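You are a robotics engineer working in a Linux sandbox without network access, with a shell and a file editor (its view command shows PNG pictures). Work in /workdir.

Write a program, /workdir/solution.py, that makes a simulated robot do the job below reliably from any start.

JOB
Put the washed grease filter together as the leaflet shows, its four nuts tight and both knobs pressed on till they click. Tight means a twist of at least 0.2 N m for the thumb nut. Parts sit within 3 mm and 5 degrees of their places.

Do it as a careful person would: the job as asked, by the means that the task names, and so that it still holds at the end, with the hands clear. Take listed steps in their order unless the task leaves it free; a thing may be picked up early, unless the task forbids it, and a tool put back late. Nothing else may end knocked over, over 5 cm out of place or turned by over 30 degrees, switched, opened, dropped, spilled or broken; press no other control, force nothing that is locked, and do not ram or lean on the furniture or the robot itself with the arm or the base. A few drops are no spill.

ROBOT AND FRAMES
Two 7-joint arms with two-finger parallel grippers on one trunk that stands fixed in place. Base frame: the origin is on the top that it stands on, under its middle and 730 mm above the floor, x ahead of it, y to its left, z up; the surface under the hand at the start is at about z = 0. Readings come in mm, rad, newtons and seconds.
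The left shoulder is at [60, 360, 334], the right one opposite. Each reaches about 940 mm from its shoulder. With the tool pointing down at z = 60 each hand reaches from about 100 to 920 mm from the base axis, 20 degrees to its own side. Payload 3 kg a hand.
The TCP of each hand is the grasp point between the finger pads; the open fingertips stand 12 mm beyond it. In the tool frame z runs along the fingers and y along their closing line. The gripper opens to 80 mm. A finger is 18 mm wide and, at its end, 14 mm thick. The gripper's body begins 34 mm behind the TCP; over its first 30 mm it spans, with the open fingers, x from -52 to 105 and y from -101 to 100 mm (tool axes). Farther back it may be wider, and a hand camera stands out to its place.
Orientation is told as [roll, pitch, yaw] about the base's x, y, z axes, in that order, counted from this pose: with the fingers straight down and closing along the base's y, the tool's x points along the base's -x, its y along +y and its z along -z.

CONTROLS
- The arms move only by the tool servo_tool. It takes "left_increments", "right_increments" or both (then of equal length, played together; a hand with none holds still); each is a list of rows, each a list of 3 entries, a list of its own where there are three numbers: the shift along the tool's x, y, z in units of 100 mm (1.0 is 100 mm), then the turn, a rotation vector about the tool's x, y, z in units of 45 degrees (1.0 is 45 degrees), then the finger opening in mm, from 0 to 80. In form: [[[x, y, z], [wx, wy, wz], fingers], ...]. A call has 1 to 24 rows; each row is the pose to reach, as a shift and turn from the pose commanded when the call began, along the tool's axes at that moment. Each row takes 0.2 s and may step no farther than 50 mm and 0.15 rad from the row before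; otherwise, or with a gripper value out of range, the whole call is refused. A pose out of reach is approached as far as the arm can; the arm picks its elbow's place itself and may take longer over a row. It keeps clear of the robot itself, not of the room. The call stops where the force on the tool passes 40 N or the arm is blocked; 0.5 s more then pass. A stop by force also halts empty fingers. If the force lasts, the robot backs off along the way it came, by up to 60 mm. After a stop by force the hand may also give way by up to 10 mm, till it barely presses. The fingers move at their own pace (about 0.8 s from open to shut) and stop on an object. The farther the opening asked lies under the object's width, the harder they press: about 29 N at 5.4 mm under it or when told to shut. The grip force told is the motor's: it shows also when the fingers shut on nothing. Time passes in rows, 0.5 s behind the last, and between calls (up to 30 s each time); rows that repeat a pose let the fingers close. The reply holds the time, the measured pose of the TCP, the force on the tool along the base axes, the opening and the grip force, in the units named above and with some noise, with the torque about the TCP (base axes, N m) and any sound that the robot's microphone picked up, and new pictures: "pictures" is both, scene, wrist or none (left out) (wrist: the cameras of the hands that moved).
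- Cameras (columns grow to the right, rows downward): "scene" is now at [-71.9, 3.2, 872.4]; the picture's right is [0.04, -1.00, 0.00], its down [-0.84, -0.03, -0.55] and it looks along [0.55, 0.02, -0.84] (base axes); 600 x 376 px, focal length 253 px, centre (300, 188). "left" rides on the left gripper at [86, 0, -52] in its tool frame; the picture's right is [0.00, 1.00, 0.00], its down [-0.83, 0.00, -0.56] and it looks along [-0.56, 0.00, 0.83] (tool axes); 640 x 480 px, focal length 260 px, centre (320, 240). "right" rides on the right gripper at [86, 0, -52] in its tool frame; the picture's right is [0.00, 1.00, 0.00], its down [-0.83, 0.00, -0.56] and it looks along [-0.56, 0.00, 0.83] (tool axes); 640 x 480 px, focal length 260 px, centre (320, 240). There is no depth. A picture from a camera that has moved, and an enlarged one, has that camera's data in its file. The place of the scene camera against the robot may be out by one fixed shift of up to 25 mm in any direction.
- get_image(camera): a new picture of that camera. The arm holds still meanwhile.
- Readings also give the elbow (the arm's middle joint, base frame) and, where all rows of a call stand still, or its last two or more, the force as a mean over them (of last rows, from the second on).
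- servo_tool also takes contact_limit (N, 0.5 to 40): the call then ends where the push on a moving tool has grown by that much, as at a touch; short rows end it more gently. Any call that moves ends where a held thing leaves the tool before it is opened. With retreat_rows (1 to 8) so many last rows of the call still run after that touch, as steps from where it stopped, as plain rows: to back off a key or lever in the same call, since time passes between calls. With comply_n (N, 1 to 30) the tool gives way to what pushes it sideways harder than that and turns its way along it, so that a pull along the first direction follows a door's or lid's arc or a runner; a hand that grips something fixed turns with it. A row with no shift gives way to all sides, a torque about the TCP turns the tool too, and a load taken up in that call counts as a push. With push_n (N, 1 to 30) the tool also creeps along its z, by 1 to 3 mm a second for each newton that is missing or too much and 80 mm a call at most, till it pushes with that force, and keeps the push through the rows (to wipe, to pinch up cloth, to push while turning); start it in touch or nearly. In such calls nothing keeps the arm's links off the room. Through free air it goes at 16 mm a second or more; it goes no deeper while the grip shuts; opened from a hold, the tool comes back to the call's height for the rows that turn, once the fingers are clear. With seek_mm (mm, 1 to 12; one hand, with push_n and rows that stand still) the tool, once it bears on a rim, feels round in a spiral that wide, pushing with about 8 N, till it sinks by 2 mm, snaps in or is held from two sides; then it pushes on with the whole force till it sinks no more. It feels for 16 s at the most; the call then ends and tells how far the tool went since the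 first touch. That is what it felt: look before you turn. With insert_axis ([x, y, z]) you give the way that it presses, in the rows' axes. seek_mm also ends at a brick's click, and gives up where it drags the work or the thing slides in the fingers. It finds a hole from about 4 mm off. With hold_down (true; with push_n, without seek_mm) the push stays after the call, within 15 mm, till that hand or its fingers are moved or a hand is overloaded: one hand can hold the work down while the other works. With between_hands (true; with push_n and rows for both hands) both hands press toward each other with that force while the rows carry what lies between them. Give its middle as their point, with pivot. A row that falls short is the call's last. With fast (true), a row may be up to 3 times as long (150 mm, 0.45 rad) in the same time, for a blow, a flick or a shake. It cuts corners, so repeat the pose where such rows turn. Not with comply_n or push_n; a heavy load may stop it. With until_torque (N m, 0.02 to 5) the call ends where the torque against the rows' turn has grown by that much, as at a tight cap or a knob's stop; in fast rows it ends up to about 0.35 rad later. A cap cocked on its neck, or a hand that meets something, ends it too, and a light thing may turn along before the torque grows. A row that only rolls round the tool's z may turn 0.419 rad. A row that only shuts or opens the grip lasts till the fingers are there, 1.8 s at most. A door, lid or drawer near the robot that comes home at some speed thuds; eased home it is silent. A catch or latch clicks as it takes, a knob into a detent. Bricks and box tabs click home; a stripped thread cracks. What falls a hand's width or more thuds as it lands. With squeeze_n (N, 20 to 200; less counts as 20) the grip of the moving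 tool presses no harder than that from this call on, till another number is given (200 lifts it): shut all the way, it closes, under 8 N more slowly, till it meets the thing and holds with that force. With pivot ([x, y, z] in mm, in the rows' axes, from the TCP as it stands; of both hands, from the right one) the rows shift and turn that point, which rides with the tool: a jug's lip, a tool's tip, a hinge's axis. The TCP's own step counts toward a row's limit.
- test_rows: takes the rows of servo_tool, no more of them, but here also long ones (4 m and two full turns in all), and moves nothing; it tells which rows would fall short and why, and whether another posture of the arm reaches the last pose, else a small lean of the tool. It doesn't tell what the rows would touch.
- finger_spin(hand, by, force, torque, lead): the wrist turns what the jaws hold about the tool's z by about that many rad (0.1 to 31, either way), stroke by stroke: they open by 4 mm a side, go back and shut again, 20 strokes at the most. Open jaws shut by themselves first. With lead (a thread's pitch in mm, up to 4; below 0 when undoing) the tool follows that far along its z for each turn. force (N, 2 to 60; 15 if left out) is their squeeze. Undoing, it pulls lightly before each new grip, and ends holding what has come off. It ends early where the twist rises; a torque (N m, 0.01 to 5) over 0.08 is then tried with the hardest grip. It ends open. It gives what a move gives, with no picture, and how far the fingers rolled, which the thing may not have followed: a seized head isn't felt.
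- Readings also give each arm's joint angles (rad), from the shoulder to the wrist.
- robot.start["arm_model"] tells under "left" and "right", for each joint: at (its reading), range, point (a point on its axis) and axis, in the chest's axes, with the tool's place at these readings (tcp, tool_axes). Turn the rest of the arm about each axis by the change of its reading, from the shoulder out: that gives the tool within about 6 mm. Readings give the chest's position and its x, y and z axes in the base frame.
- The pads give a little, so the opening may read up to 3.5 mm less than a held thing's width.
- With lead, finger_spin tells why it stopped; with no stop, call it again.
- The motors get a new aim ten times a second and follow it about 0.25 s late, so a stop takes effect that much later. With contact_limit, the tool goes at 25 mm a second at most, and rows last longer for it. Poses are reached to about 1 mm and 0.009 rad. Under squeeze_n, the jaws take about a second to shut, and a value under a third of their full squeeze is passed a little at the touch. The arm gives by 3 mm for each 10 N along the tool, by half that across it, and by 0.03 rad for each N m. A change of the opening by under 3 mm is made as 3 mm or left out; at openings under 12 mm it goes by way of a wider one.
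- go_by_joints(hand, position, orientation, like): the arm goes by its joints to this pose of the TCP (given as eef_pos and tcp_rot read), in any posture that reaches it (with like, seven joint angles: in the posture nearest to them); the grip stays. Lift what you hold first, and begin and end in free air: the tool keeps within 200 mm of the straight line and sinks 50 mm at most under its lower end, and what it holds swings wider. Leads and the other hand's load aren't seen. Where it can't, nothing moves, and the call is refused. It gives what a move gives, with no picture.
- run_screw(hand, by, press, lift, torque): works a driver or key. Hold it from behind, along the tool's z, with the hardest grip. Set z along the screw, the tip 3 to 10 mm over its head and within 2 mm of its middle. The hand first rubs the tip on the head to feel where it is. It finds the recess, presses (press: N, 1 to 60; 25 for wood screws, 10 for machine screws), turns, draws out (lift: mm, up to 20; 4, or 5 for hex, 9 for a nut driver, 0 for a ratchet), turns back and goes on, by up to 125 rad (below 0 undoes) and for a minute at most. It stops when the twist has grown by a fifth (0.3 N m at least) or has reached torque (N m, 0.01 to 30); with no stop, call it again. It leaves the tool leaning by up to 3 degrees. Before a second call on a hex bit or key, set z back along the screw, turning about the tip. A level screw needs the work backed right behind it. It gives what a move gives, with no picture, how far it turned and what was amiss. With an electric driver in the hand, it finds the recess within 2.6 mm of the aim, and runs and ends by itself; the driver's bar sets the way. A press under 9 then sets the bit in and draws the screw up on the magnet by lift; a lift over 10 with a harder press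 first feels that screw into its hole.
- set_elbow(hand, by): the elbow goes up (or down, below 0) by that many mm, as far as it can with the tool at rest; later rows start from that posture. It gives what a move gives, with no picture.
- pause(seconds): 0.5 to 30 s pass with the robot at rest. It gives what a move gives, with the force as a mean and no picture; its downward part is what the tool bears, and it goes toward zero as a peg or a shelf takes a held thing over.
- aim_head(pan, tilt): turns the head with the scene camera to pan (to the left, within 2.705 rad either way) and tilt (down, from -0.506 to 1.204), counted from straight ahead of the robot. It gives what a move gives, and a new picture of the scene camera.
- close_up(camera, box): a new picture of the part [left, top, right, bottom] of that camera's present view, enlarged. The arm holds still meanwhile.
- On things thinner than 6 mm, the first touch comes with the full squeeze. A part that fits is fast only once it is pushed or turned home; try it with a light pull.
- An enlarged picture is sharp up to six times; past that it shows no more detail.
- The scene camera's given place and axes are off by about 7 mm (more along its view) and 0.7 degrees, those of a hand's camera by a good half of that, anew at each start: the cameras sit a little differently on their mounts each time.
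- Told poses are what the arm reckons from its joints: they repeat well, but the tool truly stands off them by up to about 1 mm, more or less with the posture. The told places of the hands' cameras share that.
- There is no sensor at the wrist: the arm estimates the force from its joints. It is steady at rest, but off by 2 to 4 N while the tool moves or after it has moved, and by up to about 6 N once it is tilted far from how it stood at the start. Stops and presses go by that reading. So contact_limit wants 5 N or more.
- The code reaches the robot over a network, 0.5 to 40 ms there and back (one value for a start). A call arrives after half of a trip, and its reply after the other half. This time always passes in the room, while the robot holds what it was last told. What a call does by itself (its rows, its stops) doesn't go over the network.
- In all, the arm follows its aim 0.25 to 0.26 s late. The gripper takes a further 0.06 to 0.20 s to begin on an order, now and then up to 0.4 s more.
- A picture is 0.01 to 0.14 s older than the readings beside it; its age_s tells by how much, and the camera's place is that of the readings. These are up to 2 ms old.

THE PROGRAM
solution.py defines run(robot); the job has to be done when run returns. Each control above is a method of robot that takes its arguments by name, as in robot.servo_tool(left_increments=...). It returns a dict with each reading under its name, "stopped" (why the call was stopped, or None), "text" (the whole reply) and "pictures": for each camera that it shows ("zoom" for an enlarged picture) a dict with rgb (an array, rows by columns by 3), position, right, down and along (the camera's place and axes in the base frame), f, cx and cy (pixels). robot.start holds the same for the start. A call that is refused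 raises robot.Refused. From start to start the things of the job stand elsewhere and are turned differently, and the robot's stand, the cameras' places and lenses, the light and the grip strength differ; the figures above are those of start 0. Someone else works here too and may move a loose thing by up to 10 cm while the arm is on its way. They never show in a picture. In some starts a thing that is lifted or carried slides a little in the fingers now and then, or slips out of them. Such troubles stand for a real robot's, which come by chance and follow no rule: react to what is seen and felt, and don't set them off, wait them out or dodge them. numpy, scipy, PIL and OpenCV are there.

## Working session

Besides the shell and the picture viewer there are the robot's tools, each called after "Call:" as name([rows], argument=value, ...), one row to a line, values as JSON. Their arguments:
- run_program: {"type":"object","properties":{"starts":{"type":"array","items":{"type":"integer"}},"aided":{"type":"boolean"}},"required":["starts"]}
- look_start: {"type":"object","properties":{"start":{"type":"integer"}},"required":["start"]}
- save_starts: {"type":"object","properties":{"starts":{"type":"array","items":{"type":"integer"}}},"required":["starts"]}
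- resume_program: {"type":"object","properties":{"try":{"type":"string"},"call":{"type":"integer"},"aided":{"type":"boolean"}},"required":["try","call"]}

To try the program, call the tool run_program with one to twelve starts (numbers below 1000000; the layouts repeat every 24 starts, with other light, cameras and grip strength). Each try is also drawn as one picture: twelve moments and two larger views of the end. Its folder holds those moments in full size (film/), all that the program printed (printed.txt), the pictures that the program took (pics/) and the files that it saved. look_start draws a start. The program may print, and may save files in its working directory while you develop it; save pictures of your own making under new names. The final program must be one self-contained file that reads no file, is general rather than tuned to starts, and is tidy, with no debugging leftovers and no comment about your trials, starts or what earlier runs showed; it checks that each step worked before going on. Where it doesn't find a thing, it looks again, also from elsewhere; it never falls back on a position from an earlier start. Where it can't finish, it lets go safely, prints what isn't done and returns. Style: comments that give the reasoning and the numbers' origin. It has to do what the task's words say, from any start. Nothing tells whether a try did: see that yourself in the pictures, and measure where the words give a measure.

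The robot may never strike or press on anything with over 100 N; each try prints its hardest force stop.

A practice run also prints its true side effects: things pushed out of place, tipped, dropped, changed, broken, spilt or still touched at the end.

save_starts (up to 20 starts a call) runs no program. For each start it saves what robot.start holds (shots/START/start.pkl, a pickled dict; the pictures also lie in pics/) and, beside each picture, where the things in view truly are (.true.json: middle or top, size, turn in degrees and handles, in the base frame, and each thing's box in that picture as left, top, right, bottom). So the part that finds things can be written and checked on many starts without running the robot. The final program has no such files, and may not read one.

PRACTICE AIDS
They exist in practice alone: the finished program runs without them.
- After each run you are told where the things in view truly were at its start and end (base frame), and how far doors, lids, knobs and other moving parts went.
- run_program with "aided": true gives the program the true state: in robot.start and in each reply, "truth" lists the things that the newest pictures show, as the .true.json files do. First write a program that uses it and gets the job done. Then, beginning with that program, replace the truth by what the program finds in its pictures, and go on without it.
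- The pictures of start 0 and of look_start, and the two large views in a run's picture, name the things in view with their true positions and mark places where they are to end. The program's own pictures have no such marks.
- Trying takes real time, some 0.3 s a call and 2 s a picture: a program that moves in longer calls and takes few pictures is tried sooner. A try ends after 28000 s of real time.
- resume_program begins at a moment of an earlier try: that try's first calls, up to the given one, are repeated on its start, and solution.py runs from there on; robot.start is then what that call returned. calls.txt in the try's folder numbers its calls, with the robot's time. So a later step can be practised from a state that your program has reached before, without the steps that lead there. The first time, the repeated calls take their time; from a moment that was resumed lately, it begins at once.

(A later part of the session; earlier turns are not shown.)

Call:
run_program(starts=[12,13,14,15,16,17,18,19,20,21,22,23], aided=false)

```text
start 12: the program ran to its end; ended at 1429 s after 874 calls; force stops 0; side effects: none; picture: runs/046_start12/film.png
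truly, at the start (base frame, mm): filter frame middle [470.0, -140.0, 37.0], turned 90.0 degrees; short baffle middle [682.0, -398.0, 16.0], turned 180.0 degrees; short baffle middle [616.0, -398.0, 16.0], turned 180.0 degrees; short baffle middle [462.0, -610.0, 15.0], turned 120.0 degrees; short baffle middle [471.0, -383.0, 16.0], turned 178.0 degrees; short baffle middle [382.0, -443.0, 16.0], turned 146.0 degrees; long baffle middle [650.0, 132.0, 16.0], turned 180.0 degrees; long baffle middle [580.0, 132.0, 16.0], turned 180.0 degrees; long baffle middle [510.0, 132.0, 16.0], turned 180.0 degrees; long baffle middle [383.0, 310.0, 16.0], turned -146.0 degrees; clamp bar middle [685.0, -140.0, 18.0], turned 90.0 degrees; clamp bar middle [629.0, -140.0, 18.0], turned 90.0 degrees; lifting knob middle [613.0, -562.0, 20.0], turned 13.0 degrees; lifting knob middle [468.0, -515.0, 20.0], turned -102.0 degrees; thumb nut middle [631.0, 318.0, 16.0], turned 163.0 degrees; thumb nut middle [389.0, 167.0, 16.0], turned -5.0 degrees
truly, at the end (base frame, mm): filter frame middle [469.0, -140.0, 37.0], turned 90.0 degrees; short baffle middle [469.0, -84.0, 24.0], turned -90.0 degrees; short baffle middle [468.0, -28.0, 24.0], turned 90.0 degrees; short baffle middle [470.0, -140.0, 24.0], turned -90.0 degrees; short baffle middle [470.0, -252.0, 24.0], turned -90.0 degrees; short baffle middle [469.0, -196.0, 24.0], turned 90.0 degrees; long baffle middle [470.0, -168.0, 32.0], turned -89.0 degrees; long baffle middle [469.0, -56.0, 32.0], turned -90.0 degrees; long baffle middle [470.0, -223.0, 32.0], turned -90.0 degrees; long baffle middle [469.0, -113.0, 32.0], turned -90.0 degrees; clamp bar middle [543.0, -140.0, 49.0], turned 90.0 degrees; clamp bar middle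 [394.0, -141.0, 49.0], turned 90.0 degrees; lifting knob middle [543.0, -140.0, 61.0], turned 103.0 degrees; lifting knob middle [394.0, -141.0, 61.0], turned 75.0 degrees; thumb nut middle [544.0, -281.0, 57.0], turned 155.0 degrees; thumb nut middle [396.0, -281.0, 57.0], turned -122.0 degrees
Trying again: the short baffle doesn't sit in its place.
A thumb nut is tight: 6.1 turns, 2 stops at 0.3 N m.
A thumb nut is tight: 7.0 turns, 2 stops at 0.3 N m.
Trying again: stopped in row 2 (left hand): the held thing left the tool; the commanded pose is now the measured one.
Trying again: a thumb nut doesn't lie as it was thought to.
A thumb nut is tight: 6.1 turns, 2 stops at 0.3 N m.
A thumb nut is tight: 7.0 turns, 2 stops at 0.3 N m.
The filter is together.

start 13: the program ran to its end; ended at 994 s after 691 calls; force stops 0; side effects: none; picture: runs/046_start13/film.png
truly, at the start (base frame, mm): filter frame middle [490.0, -140.0, 37.0], turned 90.0 degrees; short baffle middle [676.0, -516.0, 16.0], turned 175.0 degrees; short baffle middle [616.0, -398.0, 16.0], turned 180.0 degrees; short baffle middle [550.0, -398.0, 16.0], turned 180.0 degrees; short baffle middle [484.0, -398.0, 16.0], turned 180.0 degrees; short baffle middle [382.0, -447.0, 16.0], turned -149.0 degrees; long baffle middle [650.0, 132.0, 16.0], turned 180.0 degrees; long baffle middle [580.0, 132.0, 16.0], turned 180.0 degrees; long baffle middle [510.0, 132.0, 16.0], turned 180.0 degrees; long baffle middle [413.0, 223.0, 16.0], turned -148.0 degrees; clamp bar middle [685.0, -140.0, 18.0], turned 90.0 degrees; clamp bar middle [629.0, -140.0, 18.0], turned 90.0 degrees; lifting knob middle [478.0, -504.0, 20.0], turned 145.0 degrees; lifting knob middle [432.0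, -583.0, 20.0], turned -128.0 degrees; thumb nut middle [626.0, 334.0, 13.0], turned 3.0 degrees; thumb nut middle [452.0, 112.0, 16.0], turned 170.0 degrees
truly, at the end (base frame, mm): filter frame middle [489.0, -140.0, 37.0], turned 90.0 degrees; short baffle middle [489.0, -139.0, 24.0], turned -90.0 degrees; short baffle middle [489.0, -195.0, 24.0], turned -90.0 degrees; short baffle middle [489.0, -27.0, 24.0], turned 90.0 degrees; short baffle middle [489.0, -252.0, 24.0], turned -90.0 degrees; short baffle middle [488.0, -83.0, 24.0], turned 90.0 degrees; long baffle middle [489.0, -168.0, 32.0], turned -90.0 degrees; long baffle middle [489.0, -55.0, 32.0], turned -90.0 degrees; long baffle middle [488.0, -224.0, 32.0], turned -90.0 degrees; long baffle middle [489.0, -112.0, 32.0], turned -90.0 degrees; clamp bar middle [563.0, -141.0, 49.0], turned 90.0 degrees; clamp bar middle [416.0, -140.0, 49.0], turned 90.0 degrees; lifting knob middle [416.0, -140.0, 61.0], turned -37.0 degrees; lifting knob middle [563.0, -141.0, 61.0], turned -38.0 degrees; thumb nut middle [563.0, -281.0, 57.0], turned -64.0 degrees; thumb nut middle [415.0, 2.0, 57.0], turned 134.0 degrees
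A thumb nut is tight: 6.1 turns, 2 stops at 0.3 N m.
A thumb nut is tight: 6.2 turns, 2 stops at 0.3 N m.
A thumb nut is tight: 6.5 turns, 3 stops at 0.3 N m.
A thumb nut is tight: 6.9 turns, 2 stops at 0.3 N m.
The filter is together.

start 14: the program ran to its end; ended at 1088 s after 739 calls; force stops 0; side effects: none; picture: runs/046_start14/film.png
truly, at the start (base frame, mm): filter frame middle [442.0, -13.0, 37.0], turned 90.0 degrees; short baffle middle [634.0, -271.0, 16.0], turned -180.0 degrees; short baffle middle [568.0, -271.0, 16.0], turned -180.0 degrees; short baffle middle [502.0, -271.0, 16.0], turned -180.0 degrees; short baffle middle [436.0, -271.0, 16.0], turned -180.0 degrees; short baffle middle [370.0, -271.0, 16.0], turned -180.0 degrees; long baffle middle [601.0, 259.0, 16.0], turned -180.0 degrees; long baffle middle [531.0, 259.0, 16.0], turned -180.0 degrees; long baffle middle [469.0, 334.0, 16.0], turned 175.0 degrees; long baffle middle [391.0, 259.0, 16.0], turned -180.0 degrees; clamp bar middle [665.0, 68.0, 18.0], turned 95.0 degrees; clamp bar middle [581.0, -13.0, 18.0], turned 90.0 degrees; lifting knob middle [636.0, -442.0, 20.0], turned 130.0 degrees; lifting knob middle [413.0, -413.0, 20.0], turned 137.0 degrees; thumb nut middle [618.0, 435.0, 16.0], turned -11.0 degrees; thumb nut middle [378.0, 397.0, 16.0], turned -177.0 degrees
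truly, at the end (base frame, mm): filter frame middle [441.0, -13.0, 37.0], turned 90.0 degrees; short baffle middle [442.0, -13.0, 24.0], turned -90.0 degrees; short baffle middle [442.0, 42.0, 24.0], turned 90.0 degrees; short baffle middle [441.0, 98.0, 24.0], turned -90.0 degrees; short baffle middle [442.0, -125.0, 24.0], turned -90.0 degrees; short baffle middle [441.0, -69.0, 24.0], turned -90.0 degrees; long baffle middle [442.0, -41.0, 32.0], turned 90.0 degrees; long baffle middle [442.0, 71.0, 32.0], turned -90.0 degrees; long baffle middle [441.0, 14.0, 32.0], turned 90.0 degrees; long baffle middle [442.0, -98.0, 32.0], turned -90.0 degrees; clamp bar middle [515.0, -13.0, 49.0], turned 90.0 degrees; clamp bar middle [368.0, -14.0, 50.0], turned 90.0 degrees; lifting knob middle [515.0, -13.0, 61.0], turned -141.0 degrees; lifting knob middle [368.0, -14.0, 61.0], turned -134.0 degrees; thumb nut middle [515.0, 128.0, 57.0], turned -95.0 degrees; thumb nut middle [367.0, 128.0, 57.0], turned 87.0 degrees
Trying again: stopped in row 2 (right hand): the held thing left the tool; the commanded pose is now the measured one.
A thumb nut is tight: 6.7 turns, 2 stops at 0.3 N m.
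A thumb nut is tight: 6.3 turns, 2 stops at 0.3 N m.
A thumb nut is tight: 6.4 turns, 3 stops at 0.3 N m.
A thumb nut is tight: 8.2 turns, 3 stops at 0.3 N m.
The filter is together.

start 15: the program ran to its end; ended at 1282 s after 778 calls; force stops 0; side effects: none; picture: runs/046_start15/film.png
truly, at the start (base frame, mm): filter frame middle [490.0, -140.0, 37.0], turned 90.0 degrees; short baffle middle [676.0, -424.0, 16.0], turned -5.0 degrees; short baffle middle [616.0, -398.0, 16.0], turned -180.0 degrees; short baffle middle [489.0, -417.0, 16.0], turned -172.0 degrees; short baffle middle [459.0, -602.0, 16.0], turned 176.0 degrees; short baffle middle [365.0, -429.0, 15.0], turned -131.0 degrees; long baffle middle [650.0, 132.0, 16.0], turned -180.0 degrees; long baffle middle [580.0, 132.0, 16.0], turned -180.0 degrees; long baffle middle [510.0, 132.0, 16.0], turned -180.0 degrees; long baffle middle [402.0, 121.0, 16.0], turned -169.0 degrees; clamp bar middle [712.0, -184.0, 18.0], turned 94.0 degrees; clamp bar middle [629.0, -140.0, 18.0], turned 90.0 degrees; lifting knob middle [655.0, -544.0, 20.0], turned 25.0 degrees; lifting knob middle [635.0, -593.0, 20.0], turned 102.0 degrees; thumb nut middle [624.0, 318.0, 16.0], turned 47.0 degrees; thumb nut middle [382.0, 254.0, 16.0], turned -36.0 degrees
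truly, at the end (base frame, mm): filter frame middle [489.0, -139.0, 37.0], turned 90.0 degrees; short baffle middle [489.0, -84.0, 24.0], turned -90.0 degrees; short baffle middle [489.0, -27.0, 24.0], turned -90.0 degrees; short baffle middle [488.0, -251.0, 24.0], turned 90.0 degrees; short baffle middle [488.0, -139.0, 24.0], turned -90.0 degrees; short baffle middle [489.0, -195.0, 24.0], turned -90.0 degrees; long baffle middle [488.0, -111.0, 32.0], turned -90.0 degrees; long baffle middle [489.0, -167.0, 32.0], turned -90.0 degrees; long baffle middle [489.0, -55.0, 32.0], turned -90.0 degrees; long baffle middle [489.0, -224.0, 32.0], turned -90.0 degrees; clamp bar middle [563.0, -139.0, 49.0], turned 90.0 degrees; clamp bar middle [415.0, -139.0, 49.0], turned 90.0 degrees; lifting knob middle [415.0, -139.0, 61.0], turned -126.0 degrees; lifting knob middle [563.0, -139.0, 61.0], turned -170.0 degrees; thumb nut middle [562.0, -281.0, 57.0], turned -161.0 degrees; thumb nut middle [415.0, 2.0, 57.0], turned -117.0 degrees
Trying again: stopped in row 11 (right hand): the held thing left the tool; the commanded pose is now the measured one.
Trying again: a short baffle doesn't lie as it was thought to.
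Trying again: a short baffle doesn't lie as it was thought to.
Trying again: stopped in row 9 (right hand): the held thing left the tool; the commanded pose is now the measured one.
Trying again: stopped in row 7 (left hand): the held thing left the tool; the commanded pose is now the measured one.
A thumb nut is tight: 6.1 turns, 2 stops at 0.3 N m.
A thumb nut is tight: 6.2 turns, 2 stops at 0.3 N m.
A thumb nut is tight: 6.1 turns, 2 stops at 0.3 N m.
A thumb nut is tight: 6.1 turns, 2 stops at 0.3 N m.
The filter is together.

start 16: the program ran to its end; ended at 2218 s after 824 calls; force stops 0; side effects: none; picture: runs/046_start16/film.png
truly, at the start (base frame, mm): filter frame middle [437.0, -52.0, 37.0], turned 91.0 degrees; short baffle middle [652.0, -337.0, 16.0], turned -5.0 degrees; short baffle middle [567.0, -308.0, 16.0], turned -179.0 degrees; short baffle middle [501.0, -309.0, 16.0], turned -179.0 degrees; short baffle middle [444.0, -426.0, 16.0], turned 1.0 degrees; short baffle middle [364.0, -340.0, 16.0], turned -162.0 degrees; long baffle middle [613.0, 272.0, 16.0], turned -18.0 degrees; long baffle middle [524.0, 221.0, 16.0], turned -179.0 degrees; long baffle middle [454.0, 220.0, 16.0], turned -179.0 degrees; long baffle middle [326.0, 426.0, 12.0], turned 163.0 degrees; clamp bar middle [632.0, -50.0, 18.0], turned 91.0 degrees; clamp bar middle [576.0, -50.0, 18.0], turned 91.0 degrees; lifting knob middle [369.0, -449.0, 20.0], turned 18.0 degrees; lifting knob middle [551.0, -419.0, 20.0], turned -71.0 degrees; thumb nut middle [407.0, 370.0, 16.0], turned 79.0 degrees; thumb nut middle [311.0, 182.0, 11.0], turned -179.0 degrees
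truly, at the end (base frame, mm): filter frame middle [437.0, -52.0, 37.0], turned 91.0 degrees; short baffle middle [437.0, 4.0, 24.0], turned -89.0 degrees; short baffle middle [437.0, 59.0, 24.0], turned 91.0 degrees; short baffle middle [439.0, -164.0, 24.0], turned -89.0 degrees; short baffle middle [437.0, -52.0, 24.0], turned 91.0 degrees; short baffle middle [439.0, -108.0, 24.0], turned -90.0 degrees; long baffle middle [439.0, -80.0, 32.0], turned 91.0 degrees; long baffle middle [436.0, 31.0, 32.0], turned -89.0 degrees; long baffle middle [439.0, -136.0, 32.0], turned -89.0 degrees; long baffle middle [438.0, -24.0, 32.0], turned -90.0 degrees; clamp bar middle [364.0, -52.0, 50.0], turned 91.0 degrees; clamp bar middle [546.0, -51.0, 17.0], turned 91.0 degrees; lifting knob middle [369.0, -449.0, 20.0], turned 18.0 degrees; lifting knob middle [551.0, -419.0, 20.0], turned -71.0 degrees; thumb nut middle [407.0, 370.0, 16.0], turned 79.0 degrees; thumb nut middle [311.0, 182.0, 11.0], turned -179.0 degrees
Trying again: stopped in row 6 (right hand): the held thing left the tool; the commanded pose is now the measured one.
Trying again: a short baffle doesn't lie as it was thought to.
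Trying again: stopped in row 2 (left hand): the held thing left the tool; the commanded pose is now the measured one.
Trying again: stopped in row 2 (left hand): the held thing left the tool; the commanded pose is now the measured one.
Trying again: no way to take a clamp bar.
Trying again: no way to take a clamp bar.
Trying again: no way to take a clamp bar.
Trying again: no way to take a clamp bar.
Trying again: no way to take a clamp bar.
Trying again: no way to take a clamp bar.
Trying again: a clamp bar doesn't lie as it was thought to.
Trying again: no way to take a clamp bar.
Trying again: no way to take a clamp bar.
Trying again: no way to take a clamp bar.
Trying again: no way to take a clamp bar.
Trying again: no way to take a clamp bar.
Trying again: no way to take a clamp bar.
Trying again: no way to take a clamp bar.
Trying again: no way to take a clamp bar.
Trying again: no way to take a clamp bar.
Trying again: no way to take a clamp bar.
Trying again: no way to take a clamp bar.
Giving up: a clamp bar doesn't get to its place.
Not done: clamp bar, thumb nut, thumb nut, thumb nut, thumb nut, knob, knob.

start 17: the program ran to its end; ended at 1067 s after 670 calls; force stops 0; side effects: none; picture: runs/046_start17/film.png
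truly, at the start (base frame, mm): filter frame middle [444.0, -14.0, 37.0], turned 92.0 degrees; short baffle middle [661.0, -249.0, 16.0], turned 6.0 degrees; short baffle middle [571.0, -292.0, 16.0], turned -8.0 degrees; short baffle middle [506.0, -455.0, 16.0], turned -79.0 degrees; short baffle middle [445.0, -272.0, 16.0], turned -178.0 degrees; short baffle middle [379.0, -273.0, 16.0], turned -178.0 degrees; long baffle middle [597.0, 263.0, 16.0], turned -178.0 degrees; long baffle middle [540.0, 444.0, 12.0], turned -86.0 degrees; long baffle middle [457.0, 259.0, 16.0], turned -178.0 degrees; long baffle middle [387.0, 257.0, 16.0], turned -178.0 degrees; clamp bar middle [639.0, -8.0, 18.0], turned 92.0 degrees; clamp bar middle [583.0, -10.0, 18.0], turned 92.0 degrees; lifting knob middle [401.0, -407.0, 20.0], turned -13.0 degrees; lifting knob middle [474.0, -398.0, 20.0], turned 92.0 degrees; thumb nut middle [664.0, 326.0, 16.0], turned -73.0 degrees; thumb nut middle [413.0, 479.0, 8.0], turned 26.0 degrees
truly, at the end (base frame, mm): filter frame middle [443.0, -13.0, 37.0], turned 92.0 degrees; short baffle middle [441.0, 43.0, 24.0], turned 92.0 degrees; short baffle middle [445.0, -69.0, 24.0], turned 92.0 degrees; short baffle middle [442.0, -13.0, 24.0], turned 92.0 degrees; short baffle middle [446.0, -124.0, 24.0], turned -88.0 degrees; short baffle middle [439.0, 99.0, 24.0], turned 92.0 degrees; long baffle middle [444.0, -41.0, 32.0], turned -88.0 degrees; long baffle middle [441.0, 15.0, 32.0], turned -88.0 degrees; long baffle middle [446.0, -97.0, 32.0], turned -88.0 degrees; long baffle middle [441.0, 71.0, 32.0], turned -88.0 degrees; clamp bar middle [516.0, -10.0, 49.0], turned 92.0 degrees; clamp bar middle [370.0, -15.0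, 49.0], turned 92.0 degrees; lifting knob middle [370.0, -15.0, 61.0], turned 79.0 degrees; lifting knob middle [516.0, -10.0, 61.0], turned -177.0 degrees; thumb nut middle [513.0, 130.0, 57.0], turned -172.0 degrees; thumb nut middle [521.0, -152.0, 57.0], turned -155.0 degrees
Trying again: a short baffle doesn't lie as it was thought to.
Trying again: stopped in row 2 (left hand): the held thing left the tool; the commanded pose is now the measured one.
Trying again: stopped in row 2 (right hand): the held thing left the tool; the commanded pose is now the measured one.
A thumb nut is tight: 6.5 turns, 3 stops at 0.3 N m.
A thumb nut is tight: 6.1 turns, 2 stops at 0.3 N m.
A thumb nut is tight: 6.1 turns, 2 stops at 0.3 N m.
A thumb nut is tight: 6.1 turns, 2 stops at 0.3 N m.
The filter is together.

start 18: the program ran to its end; ended at 1083 s after 695 calls; force stops 0; side effects: none; picture: runs/046_start18/film.png
truly, at the start (base frame, mm): filter frame middle [440.0, 50.0, 37.0], turned 90.0 degrees; short baffle middle [638.0, -241.0, 16.0], turned -165.0 degrees; short baffle middle [568.0, -208.0, 16.0], turned -180.0 degrees; short baffle middle [502.0, -208.0, 16.0], turned -180.0 degrees; short baffle middle [436.0, -208.0, 16.0], turned -180.0 degrees; short baffle middle [352.0, -290.0, 16.0], turned -161.0 degrees; long baffle middle [655.0, 431.0, 16.0], turned -8.0 degrees; long baffle middle [480.0, 518.0, 15.0], turned 24.0 degrees; long baffle middle [459.0, 322.0, 16.0], turned -180.0 degrees; long baffle middle [326.0, 361.0, 16.0], turned 93.0 degrees; clamp bar middle [667.0, 120.0, 18.0], turned -94.0 degrees; clamp bar middle [579.0, 50.0, 18.0], turned 90.0 degrees; lifting knob middle [479.0, -362.0, 20.0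], turned -19.0 degrees; lifting knob middle [371.0, -143.0, 20.0], turned 6.0 degrees; thumb nut middle [394.0, 253.0, 16.0], turned 155.0 degrees; thumb nut middle [337.0, 507.0, 16.0], turned 33.0 degrees
truly, at the end (base frame, mm): filter frame middle [439.0, 50.0, 37.0], turned 90.0 degrees; short baffle middle [438.0, 106.0, 24.0], turned 90.0 degrees; short baffle middle [439.0, -6.0, 24.0], turned 90.0 degrees; short baffle middle [438.0, 162.0, 24.0], turned 90.0 degrees; short baffle middle [440.0, -62.0, 24.0], turned 90.0 degrees; short baffle middle [438.0, 50.0, 24.0], turned -90.0 degrees; long baffle middle [440.0, 22.0, 32.0], turned 90.0 degrees; long baffle middle [438.0, 77.0, 32.0], turned 90.0 degrees; long baffle middle [441.0, -35.0, 32.0], turned -90.0 degrees; long baffle middle [438.0, 133.0, 32.0], turned 90.0 degrees; clamp bar middle [513.0, 50.0, 49.0], turned -90.0 degrees; clamp bar middle [366.0, 48.0, 49.0], turned 90.0 degrees; lifting knob middle [513.0, 50.0, 61.0], turned 76.0 degrees; lifting knob middle [366.0, 48.0, 61.0], turned 96.0 degrees; thumb nut middle [364.0, 190.0, 57.0], turned 162.0 degrees; thumb nut middle [514.0, -91.0, 57.0], turned -146.0 degrees
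A thumb nut is tight: 6.1 turns, 2 stops at 0.3 N m.
A thumb nut is tight: 7.5 turns, 3 stops at 0.3 N m.
A thumb nut is tight: 6.2 turns, 2 stops at 0.3 N m.
A thumb nut is tight: 7.9 turns, 3 stops at 0.3 N m.
The filter is together.

start 19: the program ran to its end; ended at 1003 s after 711 calls; force stops 0; side effects: none; picture: runs/046_start19/film.png
truly, at the start (base frame, mm): filter frame middle [450.0, 4.0, 37.0], turned 89.0 degrees; short baffle middle [596.0, -438.0, 16.0], turned -87.0 degrees; short baffle middle [572.0, -255.0, 16.0], turned 179.0 degrees; short baffle middle [506.0, -254.0, 16.0], turned 179.0 degrees; short baffle middle [440.0, -253.0, 16.0], turned 179.0 degrees; short baffle middle [330.0, -334.0, 16.0], turned 51.0 degrees; long baffle middle [614.0, 274.0, 16.0], turned 179.0 degrees; long baffle middle [544.0, 275.0, 16.0], turned 179.0 degrees; long baffle middle [474.0, 276.0, 16.0], turned 179.0 degrees; long baffle middle [404.0, 277.0, 16.0], turned 179.0 degrees; clamp bar middle [645.0, 2.0, 18.0], turned 89.0 degrees; clamp bar middle [589.0, 2.0, 18.0], turned 89.0 degrees; lifting knob middle [654.0, -292.0, 20.0], turned 167.0 degrees; lifting knob middle [392.0, -435.0, 20.0], turned -27.0 degrees; thumb nut middle [398.0, 432.0, 16.0], turned 4.0 degrees; thumb nut middle [678.0, 373.0, 16.0], turned -61.0 degrees
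truly, at the end (base frame, mm): filter frame middle [449.0, 4.0, 37.0], turned 89.0 degrees; short baffle middle [449.0, 5.0, 24.0], turned -91.0 degrees; short baffle middle [449.0, -51.0, 24.0], turned -91.0 degrees; short baffle middle [450.0, 116.0, 24.0], turned 89.0 degrees; short baffle middle [447.0, -108.0, 24.0], turned -91.0 degrees; short baffle middle [449.0, 60.0, 24.0], turned -91.0 degrees; long baffle middle [449.0, 32.0, 32.0], turned -91.0 degrees; long baffle middle [449.0, -24.0, 32.0], turned -91.0 degrees; long baffle middle [447.0, -79.0, 32.0], turned -91.0 degrees; long baffle middle [450.0, 89.0, 32.0], turned -91.0 degrees; clamp bar middle [522.0, 4.0, 49.0], turned 89.0 degrees; clamp bar middle [375.0, 4.0, 49.0], turned 89.0 degrees; lifting knob middle [375.0, 4.0, 61.0], turned -103.0 degrees; lifting knob middle [522.0, 4.0, 61.0], turned 61.0 degrees; thumb nut middle [377.0, 146.0, 57.0], turned -61.0 degrees; thumb nut middle [525.0, 144.0, 57.0], turned 145.0 degrees
A thumb nut is tight: 6.1 turns, 2 stops at 0.3 N m.
A thumb nut is tight: 6.1 turns, 2 stops at 0.3 N m.
A thumb nut is tight: 6.2 turns, 2 stops at 0.3 N m.
A thumb nut is tight: 6.1 turns, 2 stops at 0.3 N m.
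The filter is together.

start 20: the program ran to its end; ended at 1061 s after 732 calls; force stops 0; side effects: none; picture: runs/046_start20/film.png
truly, at the start (base frame, mm): filter frame middle [437.0, 108.0, 37.0], turned 91.0 degrees; short baffle middle [565.0, -146.0, 16.0], turned 174.0 degrees; short baffle middle [641.0, -319.0, 16.0], turned 12.0 degrees; short baffle middle [499.0, -150.0, 16.0], turned -179.0 degrees; short baffle middle [433.0, -150.0, 16.0], turned -179.0 degrees; short baffle middle [377.0, -300.0, 16.0], turned -141.0 degrees; long baffle middle [596.0, 392.0, 16.0], turned 12.0 degrees; long baffle middle [515.0, 435.0, 16.0], turned -171.0 degrees; long baffle middle [454.0, 380.0, 16.0], turned -179.0 degrees; long baffle middle [384.0, 379.0, 16.0], turned -179.0 degrees; clamp bar middle [632.0, 110.0, 18.0], turned 91.0 degrees; clamp bar middle [576.0, 109.0, 18.0], turned 91.0 degrees; lifting knob middle [373.0, -122.0, 20.0], turned -87.0 degrees; lifting knob middle [494.0, -268.0, 20.0], turned -78.0 degrees; thumb nut middle [449.0, 498.0, 16.0], turned -76.0 degrees; thumb nut middle [619.0, 577.0, 12.0], turned -82.0 degrees
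truly, at the end (base frame, mm): filter frame middle [436.0, 107.0, 37.0], turned 91.0 degrees; short baffle middle [437.0, 52.0, 24.0], turned -89.0 degrees; short baffle middle [436.0, 107.0, 24.0], turned 91.0 degrees; short baffle middle [435.0, 219.0, 24.0], turned -89.0 degrees; short baffle middle [438.0, -4.0, 24.0], turned 91.0 degrees; short baffle middle [435.0, 163.0, 24.0], turned 91.0 degrees; long baffle middle [436.0, 80.0, 32.0], turned 91.0 degrees; long baffle middle [436.0, 135.0, 32.0], turned -89.0 degrees; long baffle middle [437.0, 23.0, 32.0], turned -89.0 degrees; long baffle middle [436.0, 192.0, 32.0], turned -89.0 degrees; clamp bar middle [510.0, 109.0, 49.0], turned 91.0 degrees; clamp bar middle [363.0, 107.0, 49.0], turned 91.0 degrees; lifting knob middle [363.0, 107.0, 61.0], turned 123.0 degrees; lifting knob middle [510.0, 109.0, 61.0], turned 13.0 degrees; thumb nut middle [360.0, 247.0, 57.0], turned -137.0 degrees; thumb nut middle [512.0, -33.0, 57.0], turned -106.0 degrees
A thumb nut is tight: 6.1 turns, 2 stops at 0.3 N m.
A thumb nut is tight: 6.9 turns, 2 stops at 0.3 N m.
A thumb nut is tight: 6.1 turns, 2 stops at 0.3 N m.
A thumb nut is tight: 6.1 turns, 2 stops at 0.3 N m.
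The filter is together.

start 21: the program ran to its end; ended at 1163 s after 774 calls; force stops 0; side effects: none; picture: runs/046_start21/film.png
truly, at the start (base frame, mm): filter frame middle [450.0, -83.0, 37.0], turned 90.0 degrees; short baffle middle [643.0, -340.0, 16.0], turned -180.0 degrees; short baffle middle [577.0, -340.0, 16.0], turned -180.0 degrees; short baffle middle [511.0, -341.0, 16.0], turned -180.0 degrees; short baffle middle [445.0, -341.0, 16.0], turned -180.0 degrees; short baffle middle [334.0, -388.0, 16.0], turned 70.0 degrees; long baffle middle [609.0, 190.0, 16.0], turned -180.0 degrees; long baffle middle [539.0, 189.0, 16.0], turned -180.0 degrees; long baffle middle [469.0, 189.0, 16.0], turned -180.0 degrees; long baffle middle [399.0, 189.0, 16.0], turned -180.0 degrees; clamp bar middle [645.0, -82.0, 18.0], turned 90.0 degrees; clamp bar middle [589.0, -82.0, 18.0], turned 90.0 degrees; lifting knob middle [668.0, -456.0, 20.0], turned -129.0 degrees; lifting knob middle [562.0, -596.0, 12.0], turned -91.0 degrees; thumb nut middle [527.0, 306.0, 16.0], turned 114.0 degrees; thumb nut middle [353.0, 346.0, 16.0], turned 121.0 degrees
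truly, at the end (base frame, mm): filter frame middle [447.0, -81.0, 37.0], turned 90.0 degrees; short baffle middle [447.0, -24.0, 24.0], turned 90.0 degrees; short baffle middle [447.0, -136.0, 24.0], turned -90.0 degrees; short baffle middle [447.0, 32.0, 24.0], turned 90.0 degrees; short baffle middle [447.0, -192.0, 24.0], turned -90.0 degrees; short baffle middle [448.0, -81.0, 24.0], turned 90.0 degrees; long baffle middle [448.0, -53.0, 32.0], turned -90.0 degrees; long baffle middle [446.0, -109.0, 32.0], turned -90.0 degrees; long baffle middle [447.0, -164.0, 32.0], turned -90.0 degrees; long baffle middle [447.0, 3.0, 32.0], turned -90.0 degrees; clamp bar middle [521.0, -80.0, 49.0], turned 90.0 degrees; clamp bar middle [373.0, -80.0, 49.0], turned 90.0 degrees; lifting knob middle [373.0, -80.0, 61.0], turned -38.0 degrees; lifting knob middle [521.0, -80.0, 61.0], turned -11.0 degrees; thumb nut middle [373.0, -221.0, 57.0], turned -64.0 degrees; thumb nut middle [374.0, 61.0, 57.0], turned 94.0 degrees
A thumb nut is tight: 7.0 turns, 3 stops at 0.3 N m.
A thumb nut is tight: 9.8 turns, 3 stops at 0.3 N m.
A thumb nut is tight: 9.1 turns, 3 stops at 0.3 N m.
A thumb nut is tight: 8.1 turns, 3 stops at 0.3 N m.
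The filter is together.

start 22: the program ran to its end; ended at 1125 s after 757 calls; force stops 0; side effects: none; picture: runs/046_start22/film.png
truly, at the start (base frame, mm): filter frame middle [440.0, -90.0, 37.0], turned 90.0 degrees; short baffle middle [632.0, -348.0, 16.0], turned -180.0 degrees; short baffle middle [566.0, -348.0, 16.0], turned -180.0 degrees; short baffle middle [500.0, -348.0, 16.0], turned -180.0 degrees; short baffle middle [641.0, -502.0, 16.0], turned 12.0 degrees; short baffle middle [551.0, -540.0, 16.0], turned -174.0 degrees; long baffle middle [600.0, 182.0, 16.0], turned -180.0 degrees; long baffle middle [653.0, 345.0, 16.0], turned 178.0 degrees; long baffle middle [505.0, 249.0, 16.0], turned -169.0 degrees; long baffle middle [359.0, 168.0, 16.0], turned 174.0 degrees; clamp bar middle [635.0, -90.0, 18.0], turned 90.0 degrees; clamp bar middle [579.0, -90.0, 18.0], turned 90.0 degrees; lifting knob middle [435.0, -388.0, 20.0], turned 160.0 degrees; lifting knob middle [399.0, -501.0, 20.0], turned 44.0 degrees; thumb nut middle [438.0, 327.0, 16.0], turned -121.0 degrees; thumb nut middle [409.0, 381.0, 11.0], turned 129.0 degrees
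truly, at the end (base frame, mm): filter frame middle [439.0, -90.0, 37.0], turned 90.0 degrees; short baffle middle [440.0, -145.0, 24.0], turned 90.0 degrees; short baffle middle [439.0, 22.0, 24.0], turned 90.0 degrees; short baffle middle [439.0, -201.0, 24.0], turned -90.0 degrees; short baffle middle [440.0, -34.0, 24.0], turned 90.0 degrees; short baffle middle [439.0, -90.0, 24.0], turned -90.0 degrees; long baffle middle [440.0, -6.0, 32.0], turned -90.0 degrees; long baffle middle [438.0, -61.0, 32.0], turned -90.0 degrees; long baffle middle [440.0, -118.0, 32.0], turned -90.0 degrees; long baffle middle [439.0, -174.0, 32.0], turned -90.0 degrees; clamp bar middle [514.0, -90.0, 49.0], turned 90.0 degrees; clamp bar middle [365.0, -89.0, 49.0], turned 90.0 degrees; lifting knob middle [514.0, -90.0, 61.0], turned -110.0 degrees; lifting knob middle [365.0, -89.0, 61.0], turned -135.0 degrees; thumb nut middle [365.0, 51.0, 57.0], turned -122.0 degrees; thumb nut middle [514.0, -230.0, 57.0], turned 134.0 degrees
A thumb nut is tight: 6.1 turns, 2 stops at 0.3 N m.
A thumb nut is tight: 6.2 turns, 2 stops at 0.3 N m.
A thumb nut is tight: 6.1 turns, 2 stops at 0.3 N m.
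A thumb nut is tight: 6.2 turns, 2 stops at 0.3 N m.
Trying again: the fingers didn't close on the knob.
The filter is together.

start 23: the program ran to its end; ended at 1141 s after 738 calls; force stops 0; side effects: none; picture: runs/046_start23/film.png
truly, at the start (base frame, mm): filter frame middle [440.0, 110.0, 37.0], turned 90.0 degrees; short baffle middle [632.0, -148.0, 16.0], turned -180.0 degrees; short baffle middle [566.0, -148.0, 16.0], turned -180.0 degrees; short baffle middle [453.0, -300.0, 16.0], turned 144.0 degrees; short baffle middle [434.0, -148.0, 16.0], turned -180.0 degrees; short baffle middle [368.0, -148.0, 16.0], turned -180.0 degrees; long baffle middle [618.0, 362.0, 16.0], turned 153.0 degrees; long baffle middle [530.0, 382.0, 16.0], turned -180.0 degrees; long baffle middle [460.0, 382.0, 16.0], turned -180.0 degrees; long baffle middle [330.0, 404.0, 16.0], turned 64.0 degrees; clamp bar middle [635.0, 110.0, 18.0], turned 90.0 degrees; clamp bar middle [579.0, 110.0, 18.0], turned 90.0 degrees; lifting knob middle [481.0, -85.0, 20.0], turned -91.0 degrees; lifting knob middle [558.0, -400.0, 12.0], turned 137.0 degrees; thumb nut middle [555.0, 563.0, 16.0], turned 97.0 degrees; thumb nut middle [648.0, 563.0, 16.0], turned 40.0 degrees
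truly, at the end (base frame, mm): filter frame middle [439.0, 110.0, 37.0], turned 90.0 degrees; short baffle middle [440.0, 166.0, 24.0], turned -90.0 degrees; short baffle middle [440.0, 55.0, 24.0], turned -90.0 degrees; short baffle middle [440.0, 110.0, 24.0], turned -90.0 degrees; short baffle middle [439.0, -2.0, 24.0], turned 90.0 degrees; short baffle middle [440.0, 222.0, 24.0], turned 90.0 degrees; long baffle middle [440.0, 82.0, 32.0], turned -90.0 degrees; long baffle middle [440.0, 194.0, 32.0], turned -90.0 degrees; long baffle middle [438.0, 26.0, 32.0], turned -90.0 degrees; long baffle middle [440.0, 138.0, 32.0], turned 90.0 degrees; clamp bar middle [513.0, 109.0, 49.0], turned 90.0 degrees; clamp bar middle [366.0, 110.0, 49.0], turned 90.0 degrees; lifting knob middle [366.0, 110.0, 61.0], turned 1.0 degrees; lifting knob middle [513.0, 109.0, 61.0], turned -50.0 degrees; thumb nut middle [514.0, 251.0, 57.0], turned -28.0 degrees; thumb nut middle [513.0, -31.0, 57.0], turned -136.0 degrees
Trying again: a clamp bar doesn't lie as it was thought to.
A thumb nut is tight: 6.1 turns, 2 stops at 0.3 N m.
A thumb nut is tight: 7.0 turns, 3 stops at 0.3 N m.
A thumb nut is tight: 7.0 turns, 2 stops at 0.3 N m.
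A thumb nut is tight: 6.2 turns, 2 stops at 0.3 N m.
The filter is together.
```

View /workdir/runs/046_start16/film.png

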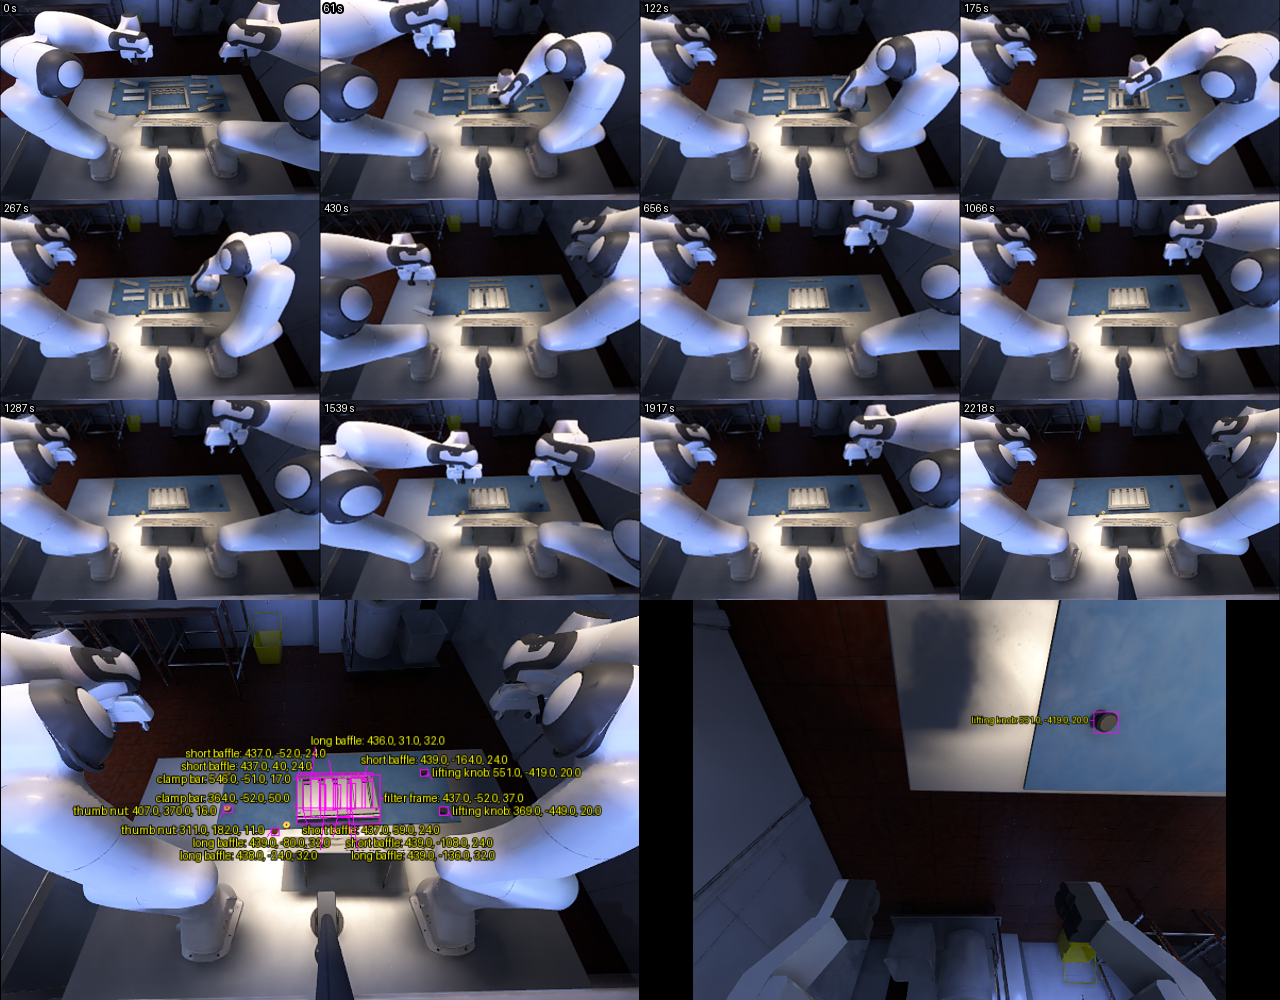

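View /workdir/runs/046_start21/film.png

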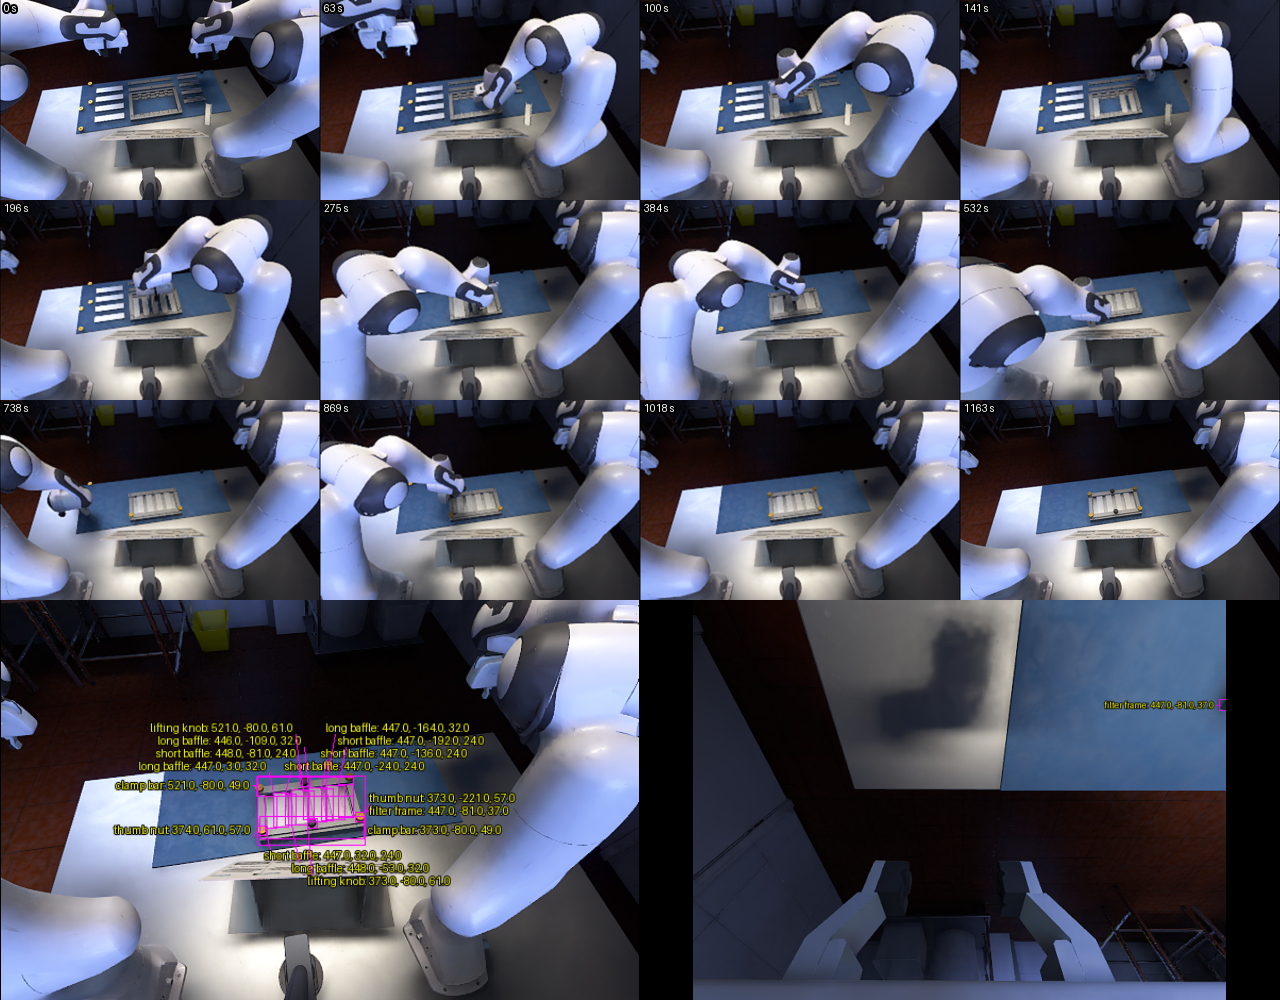

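```bash
cd /workdir && cat runs/046_start16/printed.txt | tail -40; wc -l runs/046_start16/calls.txt; ls runs/046_start16 runs/046_start16/film; ls runs/046_start16/pics | wc -l
```

```text
Trying again: stopped in row 6 (right hand): the held thing left the tool; the commanded pose is now the measured one.
Trying again: a short baffle doesn't lie as it was thought to.
Trying again: stopped in row 2 (left hand): the held thing left the tool; the commanded pose is now the measured one.
Trying again: stopped in row 2 (left hand): the held thing left the tool; the commanded pose is now the measured one.
Trying again: no way to take a clamp bar.
Trying again: no way to take a clamp bar.
Trying again: no way to take a clamp bar.
Trying again: no way to take a clamp bar.
Trying again: no way to take a clamp bar.
Trying again: no way to take a clamp bar.
Trying again: a clamp bar doesn't lie as it was thought to.
Trying again: no way to take a clamp bar.
Trying again: no way to take a clamp bar.
Trying again: no way to take a clamp bar.
Trying again: no way to take a clamp bar.
Trying again: no way to take a clamp bar.
Trying again: no way to take a clamp bar.
Trying again: no way to take a clamp bar.
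Trying again: no way to take a clamp bar.
Trying again: no way to take a clamp bar.
Trying again: no way to take a clamp bar.
Trying again: no way to take a clamp bar.
Giving up: a clamp bar doesn't get to its place.
Not done: clamp bar, thumb nut, thumb nut, thumb nut, thumb nut, knob, knob.
824 runs/046_start16/calls.txt
runs/046_start16:
calls.txt
film
film.png
pics
printed.txt
solution.py

runs/046_start16/film:
00_0s.png
01_61s.png
02_122s.png
03_175s.png
04_267s.png
05_430s.png
06_656s.png
07_1066s.png
08_1287s.png
09_1539s.png
10_1917s.png
11_2218s.png
850
```

```bash
cd /workdir && grep -n "left the tool" runs/046_start16/calls.txt | cut -c1-250; sed -n 1,5p runs/046_start16/calls.txt | cut -c1-200; sed -n 395,480p runs/046_start16/calls.txt | cut -c1-200
```

```text
1 3.7 s servo_tool
2 4.8 s servo_tool
3 4.8 s close_up
4 4.8 s close_up
5 4.8 s close_up
395 782.6 s close_up
396 782.6 s close_up
397 782.6 s close_up
398 782.6 s close_up
399 785.5 s servo_tool
400 785.5 s close_up
401 785.5 s close_up
402 785.5 s close_up
403 785.5 s close_up
404 818.2 s servo_tool
405 820.8 s servo_tool
406 820.8 s close_up
407 822.8 s servo_tool
408 822.8 s close_up
409 824.1 s servo_tool
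410 824.2 s close_up
411 854.2 s test_rows
412 857.9 s servo_tool
413 857.9 s close_up
414 858.8 s test_rows
415 859.7 s servo_tool
416 859.7 s close_up
417 860.5 s servo_tool
418 861.2 s servo_tool
419 861.9 s servo_tool
420 862.6 s servo_tool
421 865.7 s servo_tool
422 867.0 s servo_tool
423 868.1 s servo_tool
424 870.0 s servo_tool
425 870.0 s close_up
426 870.0 s close_up
427 871.3 s servo_tool
428 872.2 s servo_tool
429 872.2 s close_up
430 872.3 s close_up
431 873.1 s servo_tool
432 875.0 s servo_tool
433 876.5 s servo_tool
434 876.5 s close_up
435 876.5 s close_up
436 877.7 s servo_tool
437 878.6 s servo_tool
438 878.6 s close_up
439 879.7 s servo_tool
440 879.7 s close_up
441 884.3 s servo_tool
442 884.3 s close_up
443 884.3 s close_up
444 884.3 s close_up
445 884.4 s close_up
446 902.2 s servo_tool
447 902.2 s close_up
448 902.2 s close_up
449 902.2 s close_up
450 902.2 s close_up
451 919.9 s servo_tool
452 922.0 s servo_tool
453 922.0 s close_up
454 922.0 s close_up
455 922.0 s close_up
456 922.0 s close_up
457 937.3 s servo_tool
458 937.3 s close_up
459 937.3 s close_up
460 937.3 s close_up
461 937.3 s close_up
462 953.5 s servo_tool
463 953.5 s close_up
464 955.0 s servo_tool
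465 955.0 s close_up
466 956.3 s servo_tool
467 956.3 s close_up
468 957.6 s servo_tool
469 957.6 s close_up
470 990.3 s servo_tool
471 990.3 s close_up
472 990.3 s close_up
473 990.3 s close_up
474 990.3 s close_up
475 993.8 s servo_tool
476 993.8 s close_up
477 993.8 s close_up
478 993.8 s close_up
479 993.8 s close_up
480 1027.3 s servo_tool
```

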